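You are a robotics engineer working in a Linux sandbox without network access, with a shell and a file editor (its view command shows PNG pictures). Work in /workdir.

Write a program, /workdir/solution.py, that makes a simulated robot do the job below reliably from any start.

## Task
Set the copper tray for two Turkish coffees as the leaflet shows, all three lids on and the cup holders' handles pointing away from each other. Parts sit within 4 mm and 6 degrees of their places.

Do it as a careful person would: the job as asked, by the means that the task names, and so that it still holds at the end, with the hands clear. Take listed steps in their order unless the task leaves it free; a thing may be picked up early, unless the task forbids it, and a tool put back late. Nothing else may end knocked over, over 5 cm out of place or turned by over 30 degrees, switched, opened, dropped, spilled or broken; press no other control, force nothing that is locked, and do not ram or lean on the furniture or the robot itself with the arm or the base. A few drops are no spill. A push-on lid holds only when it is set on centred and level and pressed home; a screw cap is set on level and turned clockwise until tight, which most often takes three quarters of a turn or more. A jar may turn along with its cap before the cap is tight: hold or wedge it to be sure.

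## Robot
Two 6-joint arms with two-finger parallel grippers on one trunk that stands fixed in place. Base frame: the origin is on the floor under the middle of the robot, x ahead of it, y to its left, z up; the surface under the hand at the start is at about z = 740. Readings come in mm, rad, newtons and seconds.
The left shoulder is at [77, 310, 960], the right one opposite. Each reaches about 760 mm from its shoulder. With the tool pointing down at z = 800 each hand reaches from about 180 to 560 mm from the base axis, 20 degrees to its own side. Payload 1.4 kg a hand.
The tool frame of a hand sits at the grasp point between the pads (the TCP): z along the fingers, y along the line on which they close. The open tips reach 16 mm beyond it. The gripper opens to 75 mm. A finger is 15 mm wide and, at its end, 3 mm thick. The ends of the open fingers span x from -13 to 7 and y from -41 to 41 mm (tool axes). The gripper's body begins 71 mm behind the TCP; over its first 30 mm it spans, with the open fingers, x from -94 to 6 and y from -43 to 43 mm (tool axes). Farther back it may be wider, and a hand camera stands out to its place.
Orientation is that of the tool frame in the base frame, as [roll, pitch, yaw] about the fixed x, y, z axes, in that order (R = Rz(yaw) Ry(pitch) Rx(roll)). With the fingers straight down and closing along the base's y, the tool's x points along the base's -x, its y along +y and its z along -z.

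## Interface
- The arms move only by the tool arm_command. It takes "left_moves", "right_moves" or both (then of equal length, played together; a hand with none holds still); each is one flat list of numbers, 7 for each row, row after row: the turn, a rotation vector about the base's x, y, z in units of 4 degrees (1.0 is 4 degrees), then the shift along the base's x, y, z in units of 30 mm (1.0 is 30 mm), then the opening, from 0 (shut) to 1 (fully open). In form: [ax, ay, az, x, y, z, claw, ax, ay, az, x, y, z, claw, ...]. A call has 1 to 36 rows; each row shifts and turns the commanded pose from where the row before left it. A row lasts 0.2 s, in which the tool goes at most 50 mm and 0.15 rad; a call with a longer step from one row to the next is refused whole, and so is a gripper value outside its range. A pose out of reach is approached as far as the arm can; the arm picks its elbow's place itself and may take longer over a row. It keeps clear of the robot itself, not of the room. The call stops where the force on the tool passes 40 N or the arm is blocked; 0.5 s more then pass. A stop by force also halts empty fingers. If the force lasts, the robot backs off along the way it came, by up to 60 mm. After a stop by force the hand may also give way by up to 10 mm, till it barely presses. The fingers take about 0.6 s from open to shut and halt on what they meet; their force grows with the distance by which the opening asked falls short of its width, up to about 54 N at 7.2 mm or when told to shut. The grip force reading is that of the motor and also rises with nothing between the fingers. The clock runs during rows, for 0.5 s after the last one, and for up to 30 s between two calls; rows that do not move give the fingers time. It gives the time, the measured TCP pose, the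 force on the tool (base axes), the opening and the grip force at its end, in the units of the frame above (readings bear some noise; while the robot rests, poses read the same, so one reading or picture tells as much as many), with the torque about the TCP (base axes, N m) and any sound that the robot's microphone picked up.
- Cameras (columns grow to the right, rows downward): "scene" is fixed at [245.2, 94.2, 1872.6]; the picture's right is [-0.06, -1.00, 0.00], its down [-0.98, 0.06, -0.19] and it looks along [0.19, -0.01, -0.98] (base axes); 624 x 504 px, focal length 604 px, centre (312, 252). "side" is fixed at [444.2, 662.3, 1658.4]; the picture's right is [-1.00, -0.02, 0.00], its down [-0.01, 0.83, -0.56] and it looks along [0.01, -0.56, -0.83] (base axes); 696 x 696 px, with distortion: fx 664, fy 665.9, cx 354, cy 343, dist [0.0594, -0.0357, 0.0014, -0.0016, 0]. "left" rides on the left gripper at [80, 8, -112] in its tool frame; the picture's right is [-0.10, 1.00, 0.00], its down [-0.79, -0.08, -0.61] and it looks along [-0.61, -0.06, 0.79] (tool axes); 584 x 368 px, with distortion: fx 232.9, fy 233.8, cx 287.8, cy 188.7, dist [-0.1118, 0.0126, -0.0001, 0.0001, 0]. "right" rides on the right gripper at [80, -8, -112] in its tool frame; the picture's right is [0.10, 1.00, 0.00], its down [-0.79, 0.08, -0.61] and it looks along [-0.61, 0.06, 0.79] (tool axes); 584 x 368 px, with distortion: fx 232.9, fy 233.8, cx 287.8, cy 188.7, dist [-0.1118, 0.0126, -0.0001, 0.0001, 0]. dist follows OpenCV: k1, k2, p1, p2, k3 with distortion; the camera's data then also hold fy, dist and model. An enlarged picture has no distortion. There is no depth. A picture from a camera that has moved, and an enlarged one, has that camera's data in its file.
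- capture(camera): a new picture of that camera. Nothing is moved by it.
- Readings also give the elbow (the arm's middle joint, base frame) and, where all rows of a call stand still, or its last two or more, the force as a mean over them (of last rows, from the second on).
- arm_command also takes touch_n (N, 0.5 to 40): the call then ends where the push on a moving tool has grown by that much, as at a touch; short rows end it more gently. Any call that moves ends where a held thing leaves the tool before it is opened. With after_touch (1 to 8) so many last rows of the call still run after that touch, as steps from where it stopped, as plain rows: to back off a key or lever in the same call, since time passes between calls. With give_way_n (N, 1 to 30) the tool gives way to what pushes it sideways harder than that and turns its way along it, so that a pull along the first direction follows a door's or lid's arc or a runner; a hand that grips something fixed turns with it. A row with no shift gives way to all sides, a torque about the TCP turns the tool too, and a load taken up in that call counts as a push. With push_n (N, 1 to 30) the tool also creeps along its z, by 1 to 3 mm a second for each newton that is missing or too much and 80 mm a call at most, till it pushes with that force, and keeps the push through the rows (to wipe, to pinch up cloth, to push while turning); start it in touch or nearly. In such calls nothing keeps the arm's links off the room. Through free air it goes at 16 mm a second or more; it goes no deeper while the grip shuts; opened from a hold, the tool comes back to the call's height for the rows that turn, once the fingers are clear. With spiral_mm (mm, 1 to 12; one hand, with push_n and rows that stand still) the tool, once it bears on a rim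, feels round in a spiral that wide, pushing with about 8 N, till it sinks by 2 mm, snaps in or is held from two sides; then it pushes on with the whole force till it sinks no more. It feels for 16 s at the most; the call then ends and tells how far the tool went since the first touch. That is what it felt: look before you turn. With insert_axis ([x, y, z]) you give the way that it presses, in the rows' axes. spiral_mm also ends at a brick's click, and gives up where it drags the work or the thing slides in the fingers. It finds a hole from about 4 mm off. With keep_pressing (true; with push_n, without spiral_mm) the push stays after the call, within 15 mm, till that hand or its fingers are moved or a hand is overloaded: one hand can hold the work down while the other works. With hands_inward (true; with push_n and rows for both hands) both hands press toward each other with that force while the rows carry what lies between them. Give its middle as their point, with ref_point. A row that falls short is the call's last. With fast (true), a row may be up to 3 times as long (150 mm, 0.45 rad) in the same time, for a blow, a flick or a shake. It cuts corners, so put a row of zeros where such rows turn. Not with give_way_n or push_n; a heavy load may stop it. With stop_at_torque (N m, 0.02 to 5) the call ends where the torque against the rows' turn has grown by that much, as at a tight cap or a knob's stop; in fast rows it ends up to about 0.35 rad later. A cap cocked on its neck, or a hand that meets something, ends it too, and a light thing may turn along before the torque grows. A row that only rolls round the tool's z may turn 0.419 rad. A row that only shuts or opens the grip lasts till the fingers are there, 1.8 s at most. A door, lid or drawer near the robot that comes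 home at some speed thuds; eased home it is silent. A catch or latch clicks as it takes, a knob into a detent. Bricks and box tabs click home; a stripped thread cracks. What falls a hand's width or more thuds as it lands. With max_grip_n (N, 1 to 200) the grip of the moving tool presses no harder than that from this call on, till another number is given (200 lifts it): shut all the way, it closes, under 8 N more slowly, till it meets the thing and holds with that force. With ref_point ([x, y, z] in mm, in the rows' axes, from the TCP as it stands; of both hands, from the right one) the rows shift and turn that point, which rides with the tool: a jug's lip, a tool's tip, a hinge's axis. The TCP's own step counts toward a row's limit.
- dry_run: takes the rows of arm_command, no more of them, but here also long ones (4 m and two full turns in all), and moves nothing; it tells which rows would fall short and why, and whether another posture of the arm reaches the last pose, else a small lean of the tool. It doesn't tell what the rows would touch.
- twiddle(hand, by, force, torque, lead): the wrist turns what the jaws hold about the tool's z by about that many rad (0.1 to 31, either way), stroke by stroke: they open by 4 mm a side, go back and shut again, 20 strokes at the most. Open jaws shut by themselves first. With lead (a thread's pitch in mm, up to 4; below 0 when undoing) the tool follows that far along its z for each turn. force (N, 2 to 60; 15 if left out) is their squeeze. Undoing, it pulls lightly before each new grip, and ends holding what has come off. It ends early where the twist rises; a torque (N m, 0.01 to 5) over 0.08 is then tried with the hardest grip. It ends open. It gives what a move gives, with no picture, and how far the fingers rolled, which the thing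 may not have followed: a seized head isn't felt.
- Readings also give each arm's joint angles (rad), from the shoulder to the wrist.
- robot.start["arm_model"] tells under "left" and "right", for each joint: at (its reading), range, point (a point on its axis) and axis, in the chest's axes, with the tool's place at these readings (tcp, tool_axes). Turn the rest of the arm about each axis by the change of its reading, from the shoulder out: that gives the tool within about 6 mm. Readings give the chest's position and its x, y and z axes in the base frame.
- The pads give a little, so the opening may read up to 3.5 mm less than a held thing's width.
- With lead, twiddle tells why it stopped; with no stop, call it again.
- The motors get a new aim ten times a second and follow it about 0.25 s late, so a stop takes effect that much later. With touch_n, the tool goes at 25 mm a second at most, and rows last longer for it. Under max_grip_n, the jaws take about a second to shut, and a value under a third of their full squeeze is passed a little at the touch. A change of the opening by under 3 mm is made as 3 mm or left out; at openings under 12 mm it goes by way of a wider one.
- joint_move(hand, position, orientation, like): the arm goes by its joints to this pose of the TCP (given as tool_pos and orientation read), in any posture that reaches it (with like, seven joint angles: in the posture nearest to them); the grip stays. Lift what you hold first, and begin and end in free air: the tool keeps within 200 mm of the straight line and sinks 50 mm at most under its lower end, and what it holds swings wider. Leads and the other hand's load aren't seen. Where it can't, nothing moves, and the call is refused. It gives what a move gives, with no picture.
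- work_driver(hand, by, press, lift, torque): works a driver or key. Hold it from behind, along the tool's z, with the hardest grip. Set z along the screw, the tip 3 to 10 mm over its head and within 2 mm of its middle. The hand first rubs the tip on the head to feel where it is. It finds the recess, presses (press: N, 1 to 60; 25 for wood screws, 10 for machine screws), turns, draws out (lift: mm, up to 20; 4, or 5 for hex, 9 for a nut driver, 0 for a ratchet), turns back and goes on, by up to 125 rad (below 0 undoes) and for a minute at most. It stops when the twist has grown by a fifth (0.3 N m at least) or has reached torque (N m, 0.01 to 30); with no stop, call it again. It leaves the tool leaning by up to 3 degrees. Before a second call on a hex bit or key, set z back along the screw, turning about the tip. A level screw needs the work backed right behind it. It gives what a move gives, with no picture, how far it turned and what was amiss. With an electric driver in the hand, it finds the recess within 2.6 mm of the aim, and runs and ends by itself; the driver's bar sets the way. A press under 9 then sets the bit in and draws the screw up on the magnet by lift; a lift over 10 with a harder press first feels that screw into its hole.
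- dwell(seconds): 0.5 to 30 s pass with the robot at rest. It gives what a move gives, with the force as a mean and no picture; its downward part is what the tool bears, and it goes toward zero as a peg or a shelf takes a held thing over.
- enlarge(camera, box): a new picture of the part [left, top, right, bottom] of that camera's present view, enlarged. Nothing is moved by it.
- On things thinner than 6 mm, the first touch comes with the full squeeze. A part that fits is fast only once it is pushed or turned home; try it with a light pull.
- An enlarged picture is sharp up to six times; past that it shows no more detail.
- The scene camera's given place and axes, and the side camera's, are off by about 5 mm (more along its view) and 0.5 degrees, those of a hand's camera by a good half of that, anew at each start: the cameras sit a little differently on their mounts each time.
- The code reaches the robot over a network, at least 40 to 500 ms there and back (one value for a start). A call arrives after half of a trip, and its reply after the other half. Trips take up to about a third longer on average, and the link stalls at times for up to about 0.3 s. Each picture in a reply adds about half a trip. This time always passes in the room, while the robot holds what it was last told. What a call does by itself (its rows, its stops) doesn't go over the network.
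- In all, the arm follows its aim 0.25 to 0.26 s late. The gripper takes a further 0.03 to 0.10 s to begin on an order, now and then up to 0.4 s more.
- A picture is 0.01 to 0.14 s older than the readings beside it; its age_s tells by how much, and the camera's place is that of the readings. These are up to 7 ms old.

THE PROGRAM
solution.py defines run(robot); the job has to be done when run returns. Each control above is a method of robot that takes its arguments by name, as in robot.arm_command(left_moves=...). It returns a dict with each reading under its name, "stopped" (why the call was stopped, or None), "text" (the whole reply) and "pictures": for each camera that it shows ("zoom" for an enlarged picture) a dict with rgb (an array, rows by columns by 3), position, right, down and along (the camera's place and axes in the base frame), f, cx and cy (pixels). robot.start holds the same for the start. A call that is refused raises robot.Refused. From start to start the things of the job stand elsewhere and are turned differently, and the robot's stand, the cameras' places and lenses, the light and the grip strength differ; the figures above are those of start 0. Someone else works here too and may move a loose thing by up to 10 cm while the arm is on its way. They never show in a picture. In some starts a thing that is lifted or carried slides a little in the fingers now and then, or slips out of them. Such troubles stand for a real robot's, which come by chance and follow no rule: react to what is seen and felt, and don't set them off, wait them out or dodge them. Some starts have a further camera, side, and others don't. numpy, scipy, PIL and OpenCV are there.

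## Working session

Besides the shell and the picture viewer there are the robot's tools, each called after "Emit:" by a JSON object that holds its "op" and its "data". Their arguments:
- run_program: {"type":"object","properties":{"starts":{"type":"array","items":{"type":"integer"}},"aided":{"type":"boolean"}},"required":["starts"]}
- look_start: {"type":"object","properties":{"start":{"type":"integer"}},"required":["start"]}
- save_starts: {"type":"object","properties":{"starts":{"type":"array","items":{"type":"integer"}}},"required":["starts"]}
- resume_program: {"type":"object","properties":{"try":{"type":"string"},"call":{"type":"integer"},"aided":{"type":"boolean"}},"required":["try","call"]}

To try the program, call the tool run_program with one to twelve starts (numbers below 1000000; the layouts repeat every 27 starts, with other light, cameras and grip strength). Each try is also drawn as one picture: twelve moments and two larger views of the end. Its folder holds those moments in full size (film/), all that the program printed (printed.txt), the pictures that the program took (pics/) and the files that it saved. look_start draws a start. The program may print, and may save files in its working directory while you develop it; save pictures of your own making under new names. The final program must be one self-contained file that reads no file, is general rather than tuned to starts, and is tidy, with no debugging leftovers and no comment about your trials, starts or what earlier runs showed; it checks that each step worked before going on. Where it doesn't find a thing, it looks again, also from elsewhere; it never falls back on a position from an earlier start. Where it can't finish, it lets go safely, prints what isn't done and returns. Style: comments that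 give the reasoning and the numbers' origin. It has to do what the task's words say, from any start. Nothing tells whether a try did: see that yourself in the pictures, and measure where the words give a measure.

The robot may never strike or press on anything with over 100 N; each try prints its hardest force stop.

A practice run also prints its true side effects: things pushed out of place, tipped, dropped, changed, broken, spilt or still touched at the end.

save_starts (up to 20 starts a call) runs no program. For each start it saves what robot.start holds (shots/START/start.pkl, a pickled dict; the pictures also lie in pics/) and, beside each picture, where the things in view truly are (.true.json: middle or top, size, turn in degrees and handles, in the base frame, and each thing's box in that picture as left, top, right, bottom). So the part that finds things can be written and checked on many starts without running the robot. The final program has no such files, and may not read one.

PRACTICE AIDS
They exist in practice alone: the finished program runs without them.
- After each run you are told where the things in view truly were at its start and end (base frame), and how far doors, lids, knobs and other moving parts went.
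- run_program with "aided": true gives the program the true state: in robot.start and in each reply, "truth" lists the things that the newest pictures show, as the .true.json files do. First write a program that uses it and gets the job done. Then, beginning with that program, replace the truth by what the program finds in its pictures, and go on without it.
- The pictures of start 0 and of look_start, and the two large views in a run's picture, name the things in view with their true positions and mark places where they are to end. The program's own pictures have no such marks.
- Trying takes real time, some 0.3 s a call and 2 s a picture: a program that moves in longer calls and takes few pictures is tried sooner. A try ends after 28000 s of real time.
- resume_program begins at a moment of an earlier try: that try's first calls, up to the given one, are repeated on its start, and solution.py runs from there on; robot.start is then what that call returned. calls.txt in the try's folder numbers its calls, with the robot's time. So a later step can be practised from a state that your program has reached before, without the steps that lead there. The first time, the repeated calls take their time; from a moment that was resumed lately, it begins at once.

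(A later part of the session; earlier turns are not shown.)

```bash
cd /workdir; cat parts/p6_plan.py; cat dev/hooks.py dev/build.py dev/puts.py dev/sh.py
```

```text
# ------------------------------------------------------------------ choosing grasps and ways

class Hold:
    """How a part is held: at a point of its frame, where it is so wide, and with that point so far
    along the tool's z.  The fingers open by room to each side.  Till it is down to entry mm over
    its seat, the part is still free to move sideways."""

    def __init__(self, point, width, along, room, entry=7.0):
        self.point, self.width, self.along = np.array(point, float), width, along
        self.room, self.entry = room, entry
        self.opening = min(OPEN, width + 2 * room)
        self.release = min(self.opening, max(18.0, width + 1.2 * room))      # the tray is crowded

    def fits(self, gap):
        """Whether fingers shut to this gap have the part between them.  The pads give by up to 3.5 mm."""
        return max(self.width - 4.5, 1.2) < gap < self.width + 3


HOLDS = {
    # Vessels are held by the rim.  Only 19 mm of a cup stand out of its holder.
    BOWL: Hold([0, 0, 43], 59.7, 2, 9), GLASS: Hold([0, 0, 70], 45.6, -4, 10),
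    HOLDER: Hold([0, 0, 41], 54.0, 2, 9), CUP: Hold([0, 0, 44], 50.6, 3, 10, entry=19),
    # Lids are held by the knob.
    BOWL_LID: Hold([0, 0, 46], 11.4, 6, 12), CUP_LID: Hold([0, 0, 35], 11.4, 6, 12),
    # A saucer is wider than the hand opens, so its edge is pinched from above and below, 11 mm deep.
    SAUCER: Hold([0, 45.6, 14.5], 2.6, HandShape.tip - 11, 7.7)}
WALL = math.radians(22)      # the slope of a saucer's wall
HOVER = 55.0                 # the first look at a part is from this far
RELAY = 8.0                  # the cost of setting a part down on the way


class Stance:
    """How a grip stands to a resting part: turned about the part's axis.  The hand can't lie as
    flat as a saucer's wall, so there it is steeper by a slant, and the pinch tips the saucer by as
    much.  open places the grip while the fingers are open, shut places the part while it is held."""

    def __init__(self, azimuth, slant=0.0):
        self.slant = slant
        self.open = self.shut = Pose(R=about_z(azimuth))
        if slant:                      # the lower fingertip has to clear the ground, so it stays 3.5 mm off the rim
            hold, tip = HOLDS[SAUCER], turn([slant, 0, 0])
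            aside = (hold.opening / 2 - 3.5) * np.array([0, -math.sin(WALL), math.cos(WALL)])
            self.open = self.open * Pose(aside).turned(tip, hold.point)
            self.shut = self.shut * Pose().turned(tip, np.array([0, -SAUCER.foot, 0]))


TURNS = [Stance(a) for a in np.radians(np.arange(0, 360, 10))]
SLANTS = [Stance(a, s) for a in np.radians(np.arange(0, 360, 10)) for s in np.radians([8, 15, 22, 29])]


def stances_of(shape):
    return SLANTS if shape is SAUCER else TURNS


def grips_of(shape, upright):
    """Poses of the tool in the part's frame, with the hand leaning by various angles."""
    hold = HOLDS[shape]
    if shape is SAUCER:                # either finger may be the upper one
        return [Pose(hold.point - R @ [0.5, 0, hold.along], R)
                for tilt in np.radians([-30, -15, 0, 15, 30]) for flip in (0, math.pi)
                for R in [turn([WALL - math.pi / 2, 0, 0]) @ lean(0, tilt) @ about_z(flip)]]
    grips = []
    for tilt in np.radians(np.arange(-60, 61, 7.5) if upright else np.arange(-150, 151, 15)):
        lower = 18 * abs(math.sin(tilt)) * (shape is GLASS)      # from the side, nearer to its middle
        grips.append(Pose(hold.point - lower * UP - lean(0, tilt) @ [-1, 0, hold.along], lean(0, tilt)))
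    return grips


def away(shape, R):
    """The way in which the empty hand comes to a part and leaves it: half up and half along the
    fingers; from under a saucer's rim only along the fingers."""
    return unit(UP * (shape is not SAUCER) - R[..., 2])


def grasp_costs(table, arm, part, pose, grips, opening, stances):
    """How awkward it is to hold the part at that pose, for each grip and each stance.  Infinite
    where the arm doesn't reach or the hand would touch something."""
    frames = [pose * stance.open for stance in stances]
    axes = np.array([frame.R for frame in frames])
    R = axes @ np.array([grip.R for grip in grips])[:, None]
    p = np.einsum('sij,gj->gsi', axes, np.array([grip.p for grip in grips])) + [frame.p for frame in frames]
    ways = np.stack([p + d * away(part.shape, R) for d in (0, 12, 30, HOVER)] + [p + d * UP for d in (15, 35)])
    slack = arm.joints(ways, np.broadcast_to(R, (len(ways), *R.shape)))[1].min(axis=0)
    balls = HandShape(opening).balls(arm.mount.p)
    gap = np.where((slack > 0.04) & (R[..., 2, 2] < -0.3), np.inf, -1.0)
    if part.shape is HOLDER:           # the fingers stay 45 degrees away from the handle
        gap[np.abs(R[..., 1] @ pose.R[:, 0]) > 0.71] = -1

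    def narrow(way, rows, room):
        good = gap > 1
        if good.any():
            centres = way[good, None] + rows[:, :3] @ R[good].transpose(0, 2, 1)
            gap[good] = np.minimum(gap[good], room(centres, rows[:, 3]))
    # The hand's body keeps off the part itself.  Under a saucer the tips may all but touch the ground.
    narrow(p, balls[balls[:, 2] < -25], lambda c, r: 8 + (part.shape.distance(pose.into(c), False) - r).min(axis=1))
    tips = (balls[:, 2] > -5) & (part.shape is SAUCER)
    if tips.any():
        narrow(p, balls[tips], lambda c, r: 6 * (table.clearance(c, r, [part]) + 1))
    for way in ways:
        narrow(way, balls[~tips], lambda c, r: table.clearance(c, r, [part]))
    tilt, slant = np.arccos(np.clip(-R[..., 2, 2], -1, 1)), np.array([stance.slant for stance in stances])
    cost = ((tilt / 0.75) ** 2 + (slant / 0.35) ** 2 + (np.maximum(0.3 - slack, 0) / 0.18) ** 2
            + (np.maximum(14 - gap, 0) / 7) ** 2 + (np.maximum(5 - gap, 0) / 2) ** 2)
    return np.where(gap > 1, cost, np.inf)


def free_spots(table, part):
    """Level places near the robot with room for the part and the fingers, well apart."""
    x, y = np.mgrid[240:580:20, -380:381:20].reshape(2, -1)
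    points = np.c_[x, y, np.full(len(x), TABLE)].astype(float)
    room = np.full(len(points), 110.0)
    for other in table.parts:
        if other is not part:
            room = np.minimum(room, np.linalg.norm((points - other.middle)[:, :2], axis=1) - other.shape.bound)
    spots = []
    for k in np.argsort(-room + 0.2 * np.abs(x - 340), kind='stable'):
        point, radius = points[k], part.shape.bound
        point[2], level = table.ground.support(point, radius)
        if (level and room[k] > radius + 20 and not table.on_tray(point, radius + 10) and len(spots) < 9
                and all(np.linalg.norm(point - spot) > 100 for spot in spots)):
            spots.append(point)
    return spots


def relay_poses(table, part):
    """Ways to set the part down on the table: standing, or lying as it does, turned any way."""
    poses = []
    for spot in free_spots(table, part):
        poses.append(Pose(spot))
        if part.tilt > 45:
            for stance in TURNS[::4]:
                pose = Pose(R=stance.open.R @ part.pose.R)
                poses.append(pose.shifted([*(spot - pose.out(part.shape.middle))[:2], spot[2] + part.shape.drop(pose.R)]))
    return poses


class Move:
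    """One carrying of a part: the arm, its grip and stance, and a place on the table (None for the seat)."""

    def __init__(self, cost, part, arm, grip, stance, relay):
        self.cost, self.part, self.arm, self.grip, self.stance, self.relay = cost, part, arm, grip, stance, relay


def first_move(table, arms, part, goal, relays=True):
    """The first move of the least awkward way to bring a part to the goal, or just out of the way
    if there is none.  A part that lies, or that no one grasp takes to its seat, is set down on the
    table once or twice on the way."""
    grips, stances, hold = grips_of(part.shape, part.tilt < 45), stances_of(part.shape), HOLDS[part.shape]

    def costs(pose, opening):
        return np.array([grasp_costs(table, arm, part, pose, grips, opening, stances) for arm in arms])

    def kept(cost):
        """A round part may be let go in any stance; a holder keeps the one it is taken with."""
        return cost if part.shape is HOLDER else cost.min(axis=-1, keepdims=True)

    def move(total, relay):
        a, g, s = np.unravel_index(total.argmin(), total.shape)
        return Move(total.min(), part, arms[a], grips[g], stances[s], relay)
    take = costs(part.pose, hold.opening)
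    put = kept(costs(goal, hold.release) if goal else take + np.inf)
    best = move(take + put, None)
    if best.cost < RELAY + 2 or not relays or not np.isfinite(take).any():
        return best
    poses, stops = [], []
    for pose in relay_poses(table, part):
        cost = costs(pose, hold.opening)
        for t in range(0, len(TURNS), 3) if part.shape is HOLDER and pose.axis[2] > 0.99 else [0]:
            poses.append(pose * TURNS[t].open)
            stops.append(kept(np.roll(cost, -t, axis=-1)))
    if not stops:
        return best
    flat = np.array(stops).reshape(len(stops), -1)
    onward = RELAY + (flat + put.ravel()).min(axis=1) if goal else np.zeros(len(stops))
    onward = np.minimum(onward, [RELAY + ((flat + stop).min(axis=1) + onward).min() for stop in flat])
    return min([best] + [move(take + stop + rest, pose) for pose, stop, rest in zip(poses, stops, onward)],
               key=lambda m: m.cost)


def raised(arm, pose, height):
    """The pose lifted to that height, and drawn toward the shoulder where it would be out of reach."""
    if height <= pose.p[2]:
        return pose
    inward = unit((shoulder(arm.side) - pose.p) * [1, 1, 0])
    p = np.array([*pose.p[:2], height]) + np.arange(0, 160, 10)[:, None] * inward
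    slack = arm.joints(p, np.broadcast_to(pose.R, (len(p), 3, 3)))[1]
    return Pose(p[np.argmax(np.minimum(slack, 0.04))], pose.R)


def way_to(table, arm, goal):
    """Rows of joint readings from the present pose up, across and down to the goal, as low as
    leaves 20 mm of room.  The joints turn evenly on the way across, so all of it is in reach."""
    balls = HandShape(max(arm.gap, arm.opening)).balls(arm.mount.p)
    if arm.held:
        load = arm.grip.out(arm.held.shape.hull_points())
        balls = np.vstack([balls, np.c_[load, np.zeros(len(load))]])

    def room(poses):
        if table is None:
            return math.inf
        return table.clearance(np.array([pose.out(balls[:, :3]) for pose in poses]), balls[:, 3], [arm.held]).min()
    wanted, ways = min(20, room([arm.tool, goal]) - 2), []
    # The empty hand flies higher than any loose part stands, since one may have been moved.
    lowest = max(min(arm.tool.p[2], goal.p[2]), 0 if arm.held else TABLE + 120)
    for height in np.arange(min(lowest, 1020), 1030, 15):
        first, last = raised(arm, arm.tool, height), raised(arm, goal, height)
        across = []
        for share, q in zip(np.linspace(0, 1, 24), np.linspace(*arm.readings_for([first, last]), 24)):
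            pose = arm.tool_at(q)
            if arm.held:               # the load doesn't swing out of its tilt
                axis = unit(((1 - share) * first.R + share * last.R) @ arm.grip.axis)
                level = pose.turned(swing(pose.R @ arm.grip.axis, axis), pose.p)
                pose = level if axis[2] > 0.9 and arm.joints(level.p, level.R)[1] > 0 else pose
            across.append(raised(arm, pose, height))
        legs = [[arm.tool, first], across, [last, goal]]
        gap = min(room([pose for leg in legs for pose in eased(leg, 15)]) - wanted, room(across[5:-5]) - 20)
        ways.append((gap, legs))
        if gap >= 0:
            break
    legs = max(ways, key=lambda way: way[0])[1]
    return arm.readings_for([pose for leg in legs for pose in eased(leg, 28 if arm.held else 40)])


# ---- dev hooks
import time, pickle, traceback, os
np.set_printoptions(precision=1,suppress=True,linewidth=170)
def _draw(view,things,screens=(),step=3.0):
    im=view.rgb.copy()
    for t in things:
        rows=t.edges(view.pose.p,step,screens)
        if not len(rows): continue
        uv,n,sc,_=view.across(rows); uv=uv+n*(rows[:,10]*sc*(rows[:,9]==PLAIN))[:,None]
        for (u,v),kind,ok in zip(uv,rows[:,9],view.shows(rows[:,:3])):
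            if ok: cv2.circle(im,(int((u-.5)*16),int((v-.5)*16)),14,[(0,255,0),(0,0,255),(255,0,255)][int(kind)],-1,cv2.LINE_AA,4)
    return im
_N=[0]; _last={}; _calls=[0]
_fit=fit
def fit(views,things,freedoms,*a,**k):
    _fit(views,things,freedoms,*a,**k); _last.update(views=views,things=things,freedoms=freedoms,screens=a[1] if len(a)>1 else ())
    if len(views)==2:
        _N[0]+=1; os.makedirs('dbg',exist_ok=True)
        im=np.hstack([cv2.resize(_draw(v,things,a[1]),(584,368)) for v in views]); cv2.imwrite(f'dbg/{_N[0]:03d}.jpg',im[...,::-1],[1,88])
        e=freedoms[0]
        print(f'   L{_N[0]} c{_calls[0]} eye',e.moved[:3],np.degrees(e.moved[3:]),'|',' '.join(f'{f.members[0].shape.name}{f.moved[:3]}{np.degrees(f.moved[3:])}' for f in freedoms[1:] if len(f.members)==1 and f.members[0] in _last.get('focus',())),'|',' '.join(f'{t.shape.name}:{t.score:.2f}/{t.seen}' for t in things if t.seen))
def _wrap(cls,name,before=None,after=None):
    f=getattr(cls,name)
    def g(self,*a,**k):
        if before: before(self,*a,**k)
        r=f(self,*a,**k)
        if after: after(self,r,*a,**k)
        return r
    setattr(cls,name,g)
_wrap(Job,'look',lambda s,arm,point,targets,*a,**k:_last.update(focus=list(targets)+[arm.held]))
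_wrap(Job,'survey',None,lambda s,r:print(f'SURVEY c{_calls[0]} t{time.time()-_T0:.0f} tray',s.table.tray.pose.p,f'{math.degrees(s.table.tray.pose.yaw):.0f}','; '.join(f'{p.shape.name}{p.middle.round().astype(int).tolist()} {p.score:.2f}/{p.gold:.2f}'+(f' T{p.tilt:.0f}' if p.tilt>1 else '') for p in s.table.parts),'MISSING',[m.name for m in s.table.missing()]))
_wrap(Job,'choose',None,lambda s,r,seats:print(f'CHOOSE c{_calls[0]} t{time.time()-_T0:.0f}',r[0].part.shape.name,r[0].part.middle,r[0].arm.name,f'cost {r[0].cost:.1f} lean {degrees_between((r[0].part.pose*r[0].stance.open*r[0].grip).axis,-UP):.0f}',r[1] and r[1].ring,r[0].relay and (r[0].relay.p,r[0].relay.axis)))
_wrap(Arm,'fingers',None,lambda s,r,o,**k:print('   fingers',o,'gap',s.gap))
_wrap(Arm,'calibrate',lambda s:_last.update(m=s.mount),lambda s,r:print('   mount',r,s.mount.p-_last['m'].p))
_wrap(Arm,'line',None,lambda s,r,goal,*a,**k:print('   line miss',s.tool.p-goal.p,'sag',s.sag*1e3) if VERBOSE else None)
def _placed(s,r,arm,seat,relay=None):
    p=_last['load']; g=relay or seat.pose
    print(f'PUT c{_calls[0]}',p.shape.name,'relay' if relay else 'ok' if seat.part else 'REJECT',p.pose.p-g.p,f'tilt {p.tilt:.1f} score {p.score:.2f} yaw {math.degrees(wrap(p.pose.yaw-g.yaw)) if p.shape is HOLDER else 0:.1f}')
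_wrap(Job,'put',lambda s,arm,*a:_last.update(load=arm.held),_placed)
_wrap(Job,'recheck',None,lambda s,r,c:print('   recheck',' '.join(f'{t.part.shape.name}:{t.part.score:.2f}/{t.part.seen}/{t.errors(t.part)[0]:.1f}' for t in s.seats if t.part)))
_wrap(Arm,'trim',None,lambda s,r,p,shift,angle:print('   trim',shift,np.degrees(angle)))
VERBOSE=False; LIMIT_S=2000; TRIES=6
_TN={SAUCER:'metal saucer',HOLDER:'cup holder',CUP:'porcelain cup',CUP_LID:'small cup lid',GLASS:'small water glass',BOWL:'footed sweet bowl',BOWL_LID:'large sweet lid',TRAY:'copper coffee tray'}
def _true(thing):
    c=[t for t in _last.get('truth',[]) if t['name']==_TN[thing.shape]]
    if not c: return None,None
    t=min(c,key=lambda t:np.linalg.norm(t['centre']-thing.middle)); p=np.array(t['centre'],float)
    if thing.shape is HOLDER: p-=9.5*about_z(math.radians(t['yaw']))[:,0]
    return p,t
def _cmp(s,r,arm,point,targets,*a,**k):
    tp,tt=_true(s.table.tray)
    if tp is None or not s.table.on_tray(point): return
    out=[]
    for th in {*targets,arm.held}-{None,s.table.tray}:
        p,t=_true(th)
        if p is None: continue
        e=s.table.tray.pose.into(th.middle); tr=Pose([*tp[:2],740],about_z(math.radians(tt['yaw']))).into(p)
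        ring=min(TRAY.rings.values(),key=lambda r:np.hypot(*(e[:2]-r[:2])))
        out.append(f"{th.shape.name} est{e-[*ring[:2],0]} T{th.tilt:.1f} true{tr-[*ring[:2],0]} T{t['tilt']}")
    print('      =',' ; '.join(out),'tray',tp[:2],tt['yaw'],'view',s.table.tray.pose.R.T@unit(point-(arm.tool*arm.mount).p))
_wrap(Job,'look',None,_cmp)
def _chk(s,r,arm,seat,relay=None):
    if seat and seat.part and seat.shape is SAUCER and 'truth' in _last:
        s.park(arm); wide=View(s.robot.start['pictures']['scene']); v=enlarged(s.robot,'scene',wide,s.table.tray.middle,170); tray=Thing(TRAY,s.table.tray.pose); p=Thing(SAUCER,seat.part.pose)
        fit([v],[tray],[loose(tray,3,.01,.01,1)],[6,4,2.5,1.5],s.riders); fit([v],[p],[loose(p,3,.01,.01,1)],[5,3,1.5],[])
        print('SCENE saucer',tray.pose.into(p.pose.p)[:2]-TRAY.rings[seat.ring][:2],tray.score,p.score)


class _Robot:
    def __init__(s,r): s._r=r; s.start=r.start; s.Refused=r.Refused
    def __getattr__(s,n):
        f=getattr(s._r,n)
        def g(**k):
            _calls[0]+=1
            if time.time()-_T0>LIMIT_S: print('! dev time limit'); raise SystemError
            r=f(**k)
            if r.get('truth') and n in('capture',): _last['truth']=r['truth']
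            return r
        return g
_run=run
def run(robot):
    global _T0; _T0=time.time()
    try: _run(_Robot(robot))
    except Trouble: traceback.print_exc(file=__import__('sys').stdout)
    print('real time',time.time()-_T0)
DUMP=True
def _dump(s,r,arm,views,point,targets,astray):
    if not DUMP or not r: return
    os.makedirs('dump',exist_ok=True)
    pickle.dump(dict(views=[dict(png=cv2.imencode('.png',v.rgb)[1],f=v.f,c=v.centre,dist=v.dist,p=v.pose.p,R=v.pose.R) for v in views],
        things=[dict(name=t.shape.name,p=t.pose.p,R=t.pose.R,flat=t.flat,score=t.score,held=t is arm.held,fitted=t in _last['things'],rider=t in s.riders,target=t in targets) for t in s.table.things],
        tool=(arm.tool.p,arm.tool.R),gap=arm.gap,side=arm.side,truth=_last.get('truth'),point=point),open(f'dump/{_N[0]:03d}.pkl','wb'))
_wrap(Job,'match',None,_dump)
def _inf(s,r,arm,place):
    if not np.isfinite(r[0]) and not _last.get('inf'):
        import copy; a=copy.copy(arm); a.robot=None; _last['inf']=1; print('! infinite stance',r[0],place.p)
        P=lambda q:(q.p,q.R)
        pickle.dump(dict(things=[(t.shape.name,P(t.pose),t is arm.held) for t in s.table.things],grip=P(arm.grip),place=P(place),state=arm.state,mount=P(arm.mount),side=arm.side,heights=s.table.ground.heights),open('inf.pkl','wb'))
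_wrap(Job,'stance_for',None,_inf)
import glob,sys
def source(upto=None):
    return ''.join(open(f).read() for f in sorted(glob.glob('/workdir/parts/p*.py')) if upto is None or f.split('/')[-1]<upto)
if __name__=='__main__':
    s=source()
    if 'dev' in sys.argv:
        s+=open('/workdir/dev/hooks.py').read()+'''
_run2=run
def run(robot):
    import contextlib
    with open('log.txt','w',buffering=1) as f, contextlib.redirect_stdout(f):
        try: _run2(robot)
        except Exception: traceback.print_exc(file=f)
    print(''.join(l[:200] for l in open('log.txt') if l.startswith(('!','real','Trouble','Done','Not done')) or 'Error' in l or 'Trouble:' in l))
'''
    open('/workdir/solution.py','w').write(s); print(len(s.splitlines()),'lines')
import sys,re,glob
for f in sorted(sum((glob.glob(f'/workdir/runs/{a}*/log.txt') for a in sys.argv[1:]),[])):
    print(f)
    L=open(f).read().splitlines()
    for i,l in enumerate(L):
        if l.startswith('PUT') and 'relay' not in l:
            eq=[k for k in range(max(0,i-8),i) if L[k].strip().startswith('=')]
            s=[re.sub(r' tray \[.*?\] \S+ view',' v',L[k].strip()) for k in eq[-3:]]
            name=l.split(' [')[0].split(' ',2)[2]
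            print(' ',name,'|',' | '.join(re.sub(r'\s+',' ',x.replace('= ','')) for x in s[:1]+s[-1:]))
import sys,glob,cv2,numpy as np
d=sorted(glob.glob(f'/workdir/runs/{sys.argv[1]}*'))[-1]; half='h' in sys.argv
ns=[a for a in sys.argv[2:] if a!='h']
ims=[cv2.imread(f'{d}/dbg/{int(n):03d}.jpg') for n in ns]
for n,i in zip(ns,ims): cv2.putText(i,n,(4,18),0,.6,(255,0,255),2)
if half:
    ims=[i[:,:584] for i in ims]; ims+=[0*ims[0]]*(len(ims)%2); ims=[np.hstack(ims[k:k+2]) for k in range(0,len(ims),2)]
cv2.imwrite('/workdir/pics/a.png',np.vstack(ims))
```

```bash
cd /workdir; grep -n -A14 "L118 " runs/026_start2/log.txt | cut -c1-420; echo; grep -E "^(CHOOSE|PUT|Trouble|SURVEY)" runs/026_start2/log.txt | cut -c1-150
```

```text
335:   L118 c510 eye [-0.1 -0.3 -1. ] [-0.1 -0.   0.2] | saucer[-0.6 -0.2 -0. ][-0. -0.  0.] holder[-1.1  0.  -0. ][0. 0. 0.] cup[-0.2 -0.4 -0. ][ 0.3 -0.5  0. ] | tray:0.72/96 saucer:0.72/43 saucer:0.77/60 holder:0.71/50 bowl:0.81/48 holder:0.66/81 bowl lid:0.53/37 cup:0.76/68
336-      = saucer est[-2.1  1.3 11.6] T0.0 true[-1.2  1.1 12. ] T0 ; cup est[ 0.6  2.7 86.5] T0.6 true[-0.4 -0.  91. ] T5 ; holder est[-1.5  0.3 29. ] T0.0 true[-0.9  0.2 29. ] T0 tray [465.  99.] -173.0 view [ 0.2  0.2 -1. ]
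337-   L119 c513 eye [-0.5 -0.8  0.2] [-0.3 -0.1 -0.1] | saucer[-0.  0. -0.][-0. -0.  0.] holder[ 0.  -0.1 -0. ][-0.  0.  0.] cup[0.  0.  0.2][ 0.5 -0.5  0. ] | tray:0.76/93 saucer:0.74/41 saucer:0.80/55 holder:0.73/51 bowl:0.81/45 holder:0.72/79 bowl lid:0.46/30 cup:0.78/68
338-      = saucer est[-2.1  1.3 11.6] T0.0 true[-1.2  1.1 12. ] T0 ; cup est[-0.7  1.7 66.5] T0.8 true[-1.5 -0.9 71. ] T5 ; holder est[-1.5  0.4 29. ] T0.0 true[-0.9  0.2 29. ] T0 tray [465.  99.] -173.0 view [ 0.2  0.2 -0.9]
339-   trim [  0.3   1.3 -22.3] [-0.2  0.7 -0.1]
340-   L120 c516 eye [-0.   0.   0.1] [-0.1  0.  -0. ] | saucer[-0. -0. -0.][-0. -0.  0.] holder[-0. -0.  0.][-0.  0.  0.] cup[-0.  -0.1 -0.2][-0.7  1.  -0. ] | tray:0.75/93 saucer:0.74/41 saucer:0.77/55 holder:0.66/49 bowl:0.82/44 holder:0.73/76 bowl lid:0.48/30 cup:0.79/70
341-      = saucer est[-2.1  1.3 11.6] T0.0 true[-1.2  1.1 12. ] T0 ; cup est[-0.7  1.3 66.2] T0.7 true[-2.6 -1.8 71. ] T5 ; holder est[-1.4  0.4 29. ] T0.0 true[-0.9  0.2 29. ] T0 tray [465.  99.] -173.0 view [ 0.2  0.2 -0.9]
342-   trim [  0.7   1.2 -22. ] [ 0.6 -0.3 -0.1]
343-   trim [  0.7   1.1 -21.1] [ 0.2 -0.2  0.3]
344-   L121 c520 eye [ 0.   0.1 -0.5] [-0. -0.  0.] | saucer[-0.1 -0.  -0. ][-0. -0. -0.] holder[-0. -0. -0.][-0.  0.  0.] cup[-0.  -0.  -0.1][ 0.3 -0.2 -0. ] | tray:0.77/92 saucer:0.72/39 saucer:0.76/55 holder:0.69/41 bowl:0.83/44 holder:0.74/79 bowl lid:0.40/25 cup:0.77/70
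345-      = saucer est[-2.   1.3 11.6] T0.0 true[-1.2  1.1 12. ] T0 ; cup est[-1.5  0.4 64.8] T0.1 true[-3.7 -2.6 69. ] T5 ; holder est[-1.4  0.4 29. ] T0.0 true[-0.9  0.2 29. ] T0 tray [465.  99.] -173.0 view [ 0.2  0.2 -0.9]
346-   L122 c523 eye [-0.  -0.   0.3] [-0.1  0.  -0. ] | saucer[-0.  0. -0.][-0. -0.  0.] holder[-0. -0.  0.][ 0. -0. -0.] cup[0.  0.1 1.5][ 5.6 -3.8  0. ] | tray:0.80/79 saucer:0.67/34 saucer:0.77/55 holder:0.47/29 bowl:0.77/18 holder:0.20/80 cup:0.79/70
347-      = saucer est[-2.   1.3 11.6] T0.0 true[-1.2  1.1 12. ] T0 ; cup est[-4.  -2.6 46.9] T7.1 true[-4.9 -4.5 50. ] T10 ; holder est[-1.4  0.4 29. ] T0.0 true[-3.5 -2.2 30. ] T7 tray [465.  99.] -173.0 view [ 0.2  0.2 -0.9]
348-   L123 c526 eye [-0.1 -0.2 -0.4] [ 0.  -0.   0.1] | saucer[-0.2  0.1 -0. ][-0. -0.  0.] holder[ 0.8  0.3 -0. ][-0.  0. -0.] cup[0.4 0.8 1.9][ 1.2 -2.2 -0. ] | tray:0.72/103 saucer:0.79/48 saucer:0.75/59 holder:0.72/59 bowl:0.81/50 holder:0.57/95 bowl lid:0.49/34 cup:0.85/78
349-      = saucer est[-1.8  1.1 11.6] T0.0 true[-1.2  1.1 12. ] T0 ; cup est[-4.2 -0.7 67.1] T3.0 true[-4.6 -1.5 69. ] T3 ; holder est[-2.2  0.2 29. ] T0.0 true[-1.2 -0.5 29. ] T0 tray [465.  99.] -173.0 view [ 0.3  0.3 -0.9]

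SURVEY c23 t61 tray [467.9 103.9 740. ] -173 saucer[413, -191, 755] 0.91/0.92 T1; cup[523, -185, 771] 0.91/0.91; saucer[461, 317, 756] 0.69/0.64; cup[
CHOOSE c23 t61 bowl [629.7 338.  770.4] left cost 1.0 lean 30 bowl None
CHOOSE c30 t74 bowl [629.7 338.  770.4] left cost 1.0 lean 30 bowl None
PUT c90 bowl ok [ 1.2 -0.4  0. ] tilt 0.0 score 0.73 yaw 0.0
CHOOSE c90 t170 bowl lid [ 600.9 -199.3  776. ] right cost 1.0 lean 30 bowl None
CHOOSE c98 t186 bowl lid [ 600.9 -199.3  776. ] right cost 1.0 lean 22 bowl None
Trouble: the bowl lid or a thing near it is not where it was
SURVEY c126 t230 tray [467.9 104.  740. ] -173 saucer[413, -191, 756] 0.90/0.91; cup[523, -185, 771] 0.92/0.91; saucer[461, 317, 756] 0.69/0.64; cup[5
CHOOSE c126 t230 bowl lid [ 617.3 -224.6  776. ] right cost 1.0 lean 30 bowl None
PUT c178 bowl lid ok [2.5 0.8 0. ] tilt 0.0 score 0.72 yaw 0.0
CHOOSE c178 t313 glass [ 627.  -285.2  784.5] right cost 1.0 lean 30 glass+ None
PUT c224 glass ok [-0.5  0.4  0. ] tilt 0.0 score 0.66 yaw 0.0
CHOOSE c224 t395 glass [681.9 417.1 781.3] left cost 2.2 lean 45 glass- None
PUT c267 glass ok [ 0.9  0.9 -0. ] tilt 0.0 score 0.71 yaw 0.0
CHOOSE c267 t477 saucer [461.  316.9 755.8] right cost 4.3 lean 53 saucer- None
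PUT c335 saucer ok [2.3 0.4 0. ] tilt 0.0 score 0.69 yaw 0.0
CHOOSE c335 t609 saucer [ 412.8 -191.3  755.9] right cost 5.2 lean 55 saucer+ None
PUT c381 saucer ok [0.7 1.4 0. ] tilt 0.0 score 0.42 yaw 0.0
CHOOSE c381 t703 holder [453.2 446.7 769.4] left cost 0.2 lean 15 saucer- None
PUT c421 holder ok [-0.3  0.7 -0. ] tilt 0.0 score 0.71 yaw 0.2
CHOOSE c421 t782 holder [ 421.9 -289.2  769.5] right cost 0.4 lean 15 saucer+ None
PUT c491 holder ok [ 0.9 -0.1  0. ] tilt 0.0 score 0.69 yaw 0.0
CHOOSE c491 t912 cup [554.4 307.  770.8] left cost 1.8 lean 7 saucer- None
PUT c547 cup ok [-0.4  1.  -0. ] tilt 0.0 score 0.83 yaw 0.0
CHOOSE c547 t1032 cup [ 523.2 -185.1  770.8] right cost 2.1 lean 15 saucer+ None
PUT c580 cup ok [0.6 1.  0. ] tilt 0.0 score 0.74 yaw 0.0
CHOOSE c580 t1110 cup lid [576.8 461.6 766.9] left cost 0.5 lean 22 saucer- None
PUT c628 cup lid ok [ 1.2 -0.7 -0. ] tilt 0.0 score 0.84 yaw 0.0
CHOOSE c628 t1224 cup lid [ 548.1 -321.7  766.6] right cost 0.5 lean 22 saucer+ None
PUT c672 cup lid ok [-0.5 -0.9 -0. ] tilt 0.0 score 0.68 yaw 0.0
SURVEY c690 t1343 tray [468.  104.5 740. ] -173 saucer[379, 133, 752] 0.67/0.66; cup[380, 134, 784] 0.60/0.00; saucer[553, 153, 752] 0.65/0.62; cup[55
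CHOOSE c690 t1344 cup lid [554.1 156.4 823.5] left cost 0.4 lean 15 None (array([ 340., -120.,  740.]), array([0., 0., 1.]))
PUT c723 cup lid relay [-0.9  0.8  0. ] tilt 0.0 score 0.75 yaw 0.0
CHOOSE c723 t1401 cup [553.2 155.  784.3] left cost 0.8 lean 14 None (array([340., 300., 740.]), array([0., 0., 1.]))
PUT c774 cup relay [ 1.2 -0.3 15.7] tilt 1.6 score 0.68 yaw 0.0
CHOOSE c774 t1497 holder [553.9 154.4 769.1] left cost 0.3 lean 16 saucer- None
Trouble: the holder or a thing near it is not where it was
SURVEY c835 t1775 tray [466.4 104.7 740. ] -173 saucer[377, 133, 752] 0.27/0.19; cup[379, 135, 784] 0.38/0.00; saucer[551, 154, 752] 0.61/0.57; cup[34
Trouble: no holder is found
```

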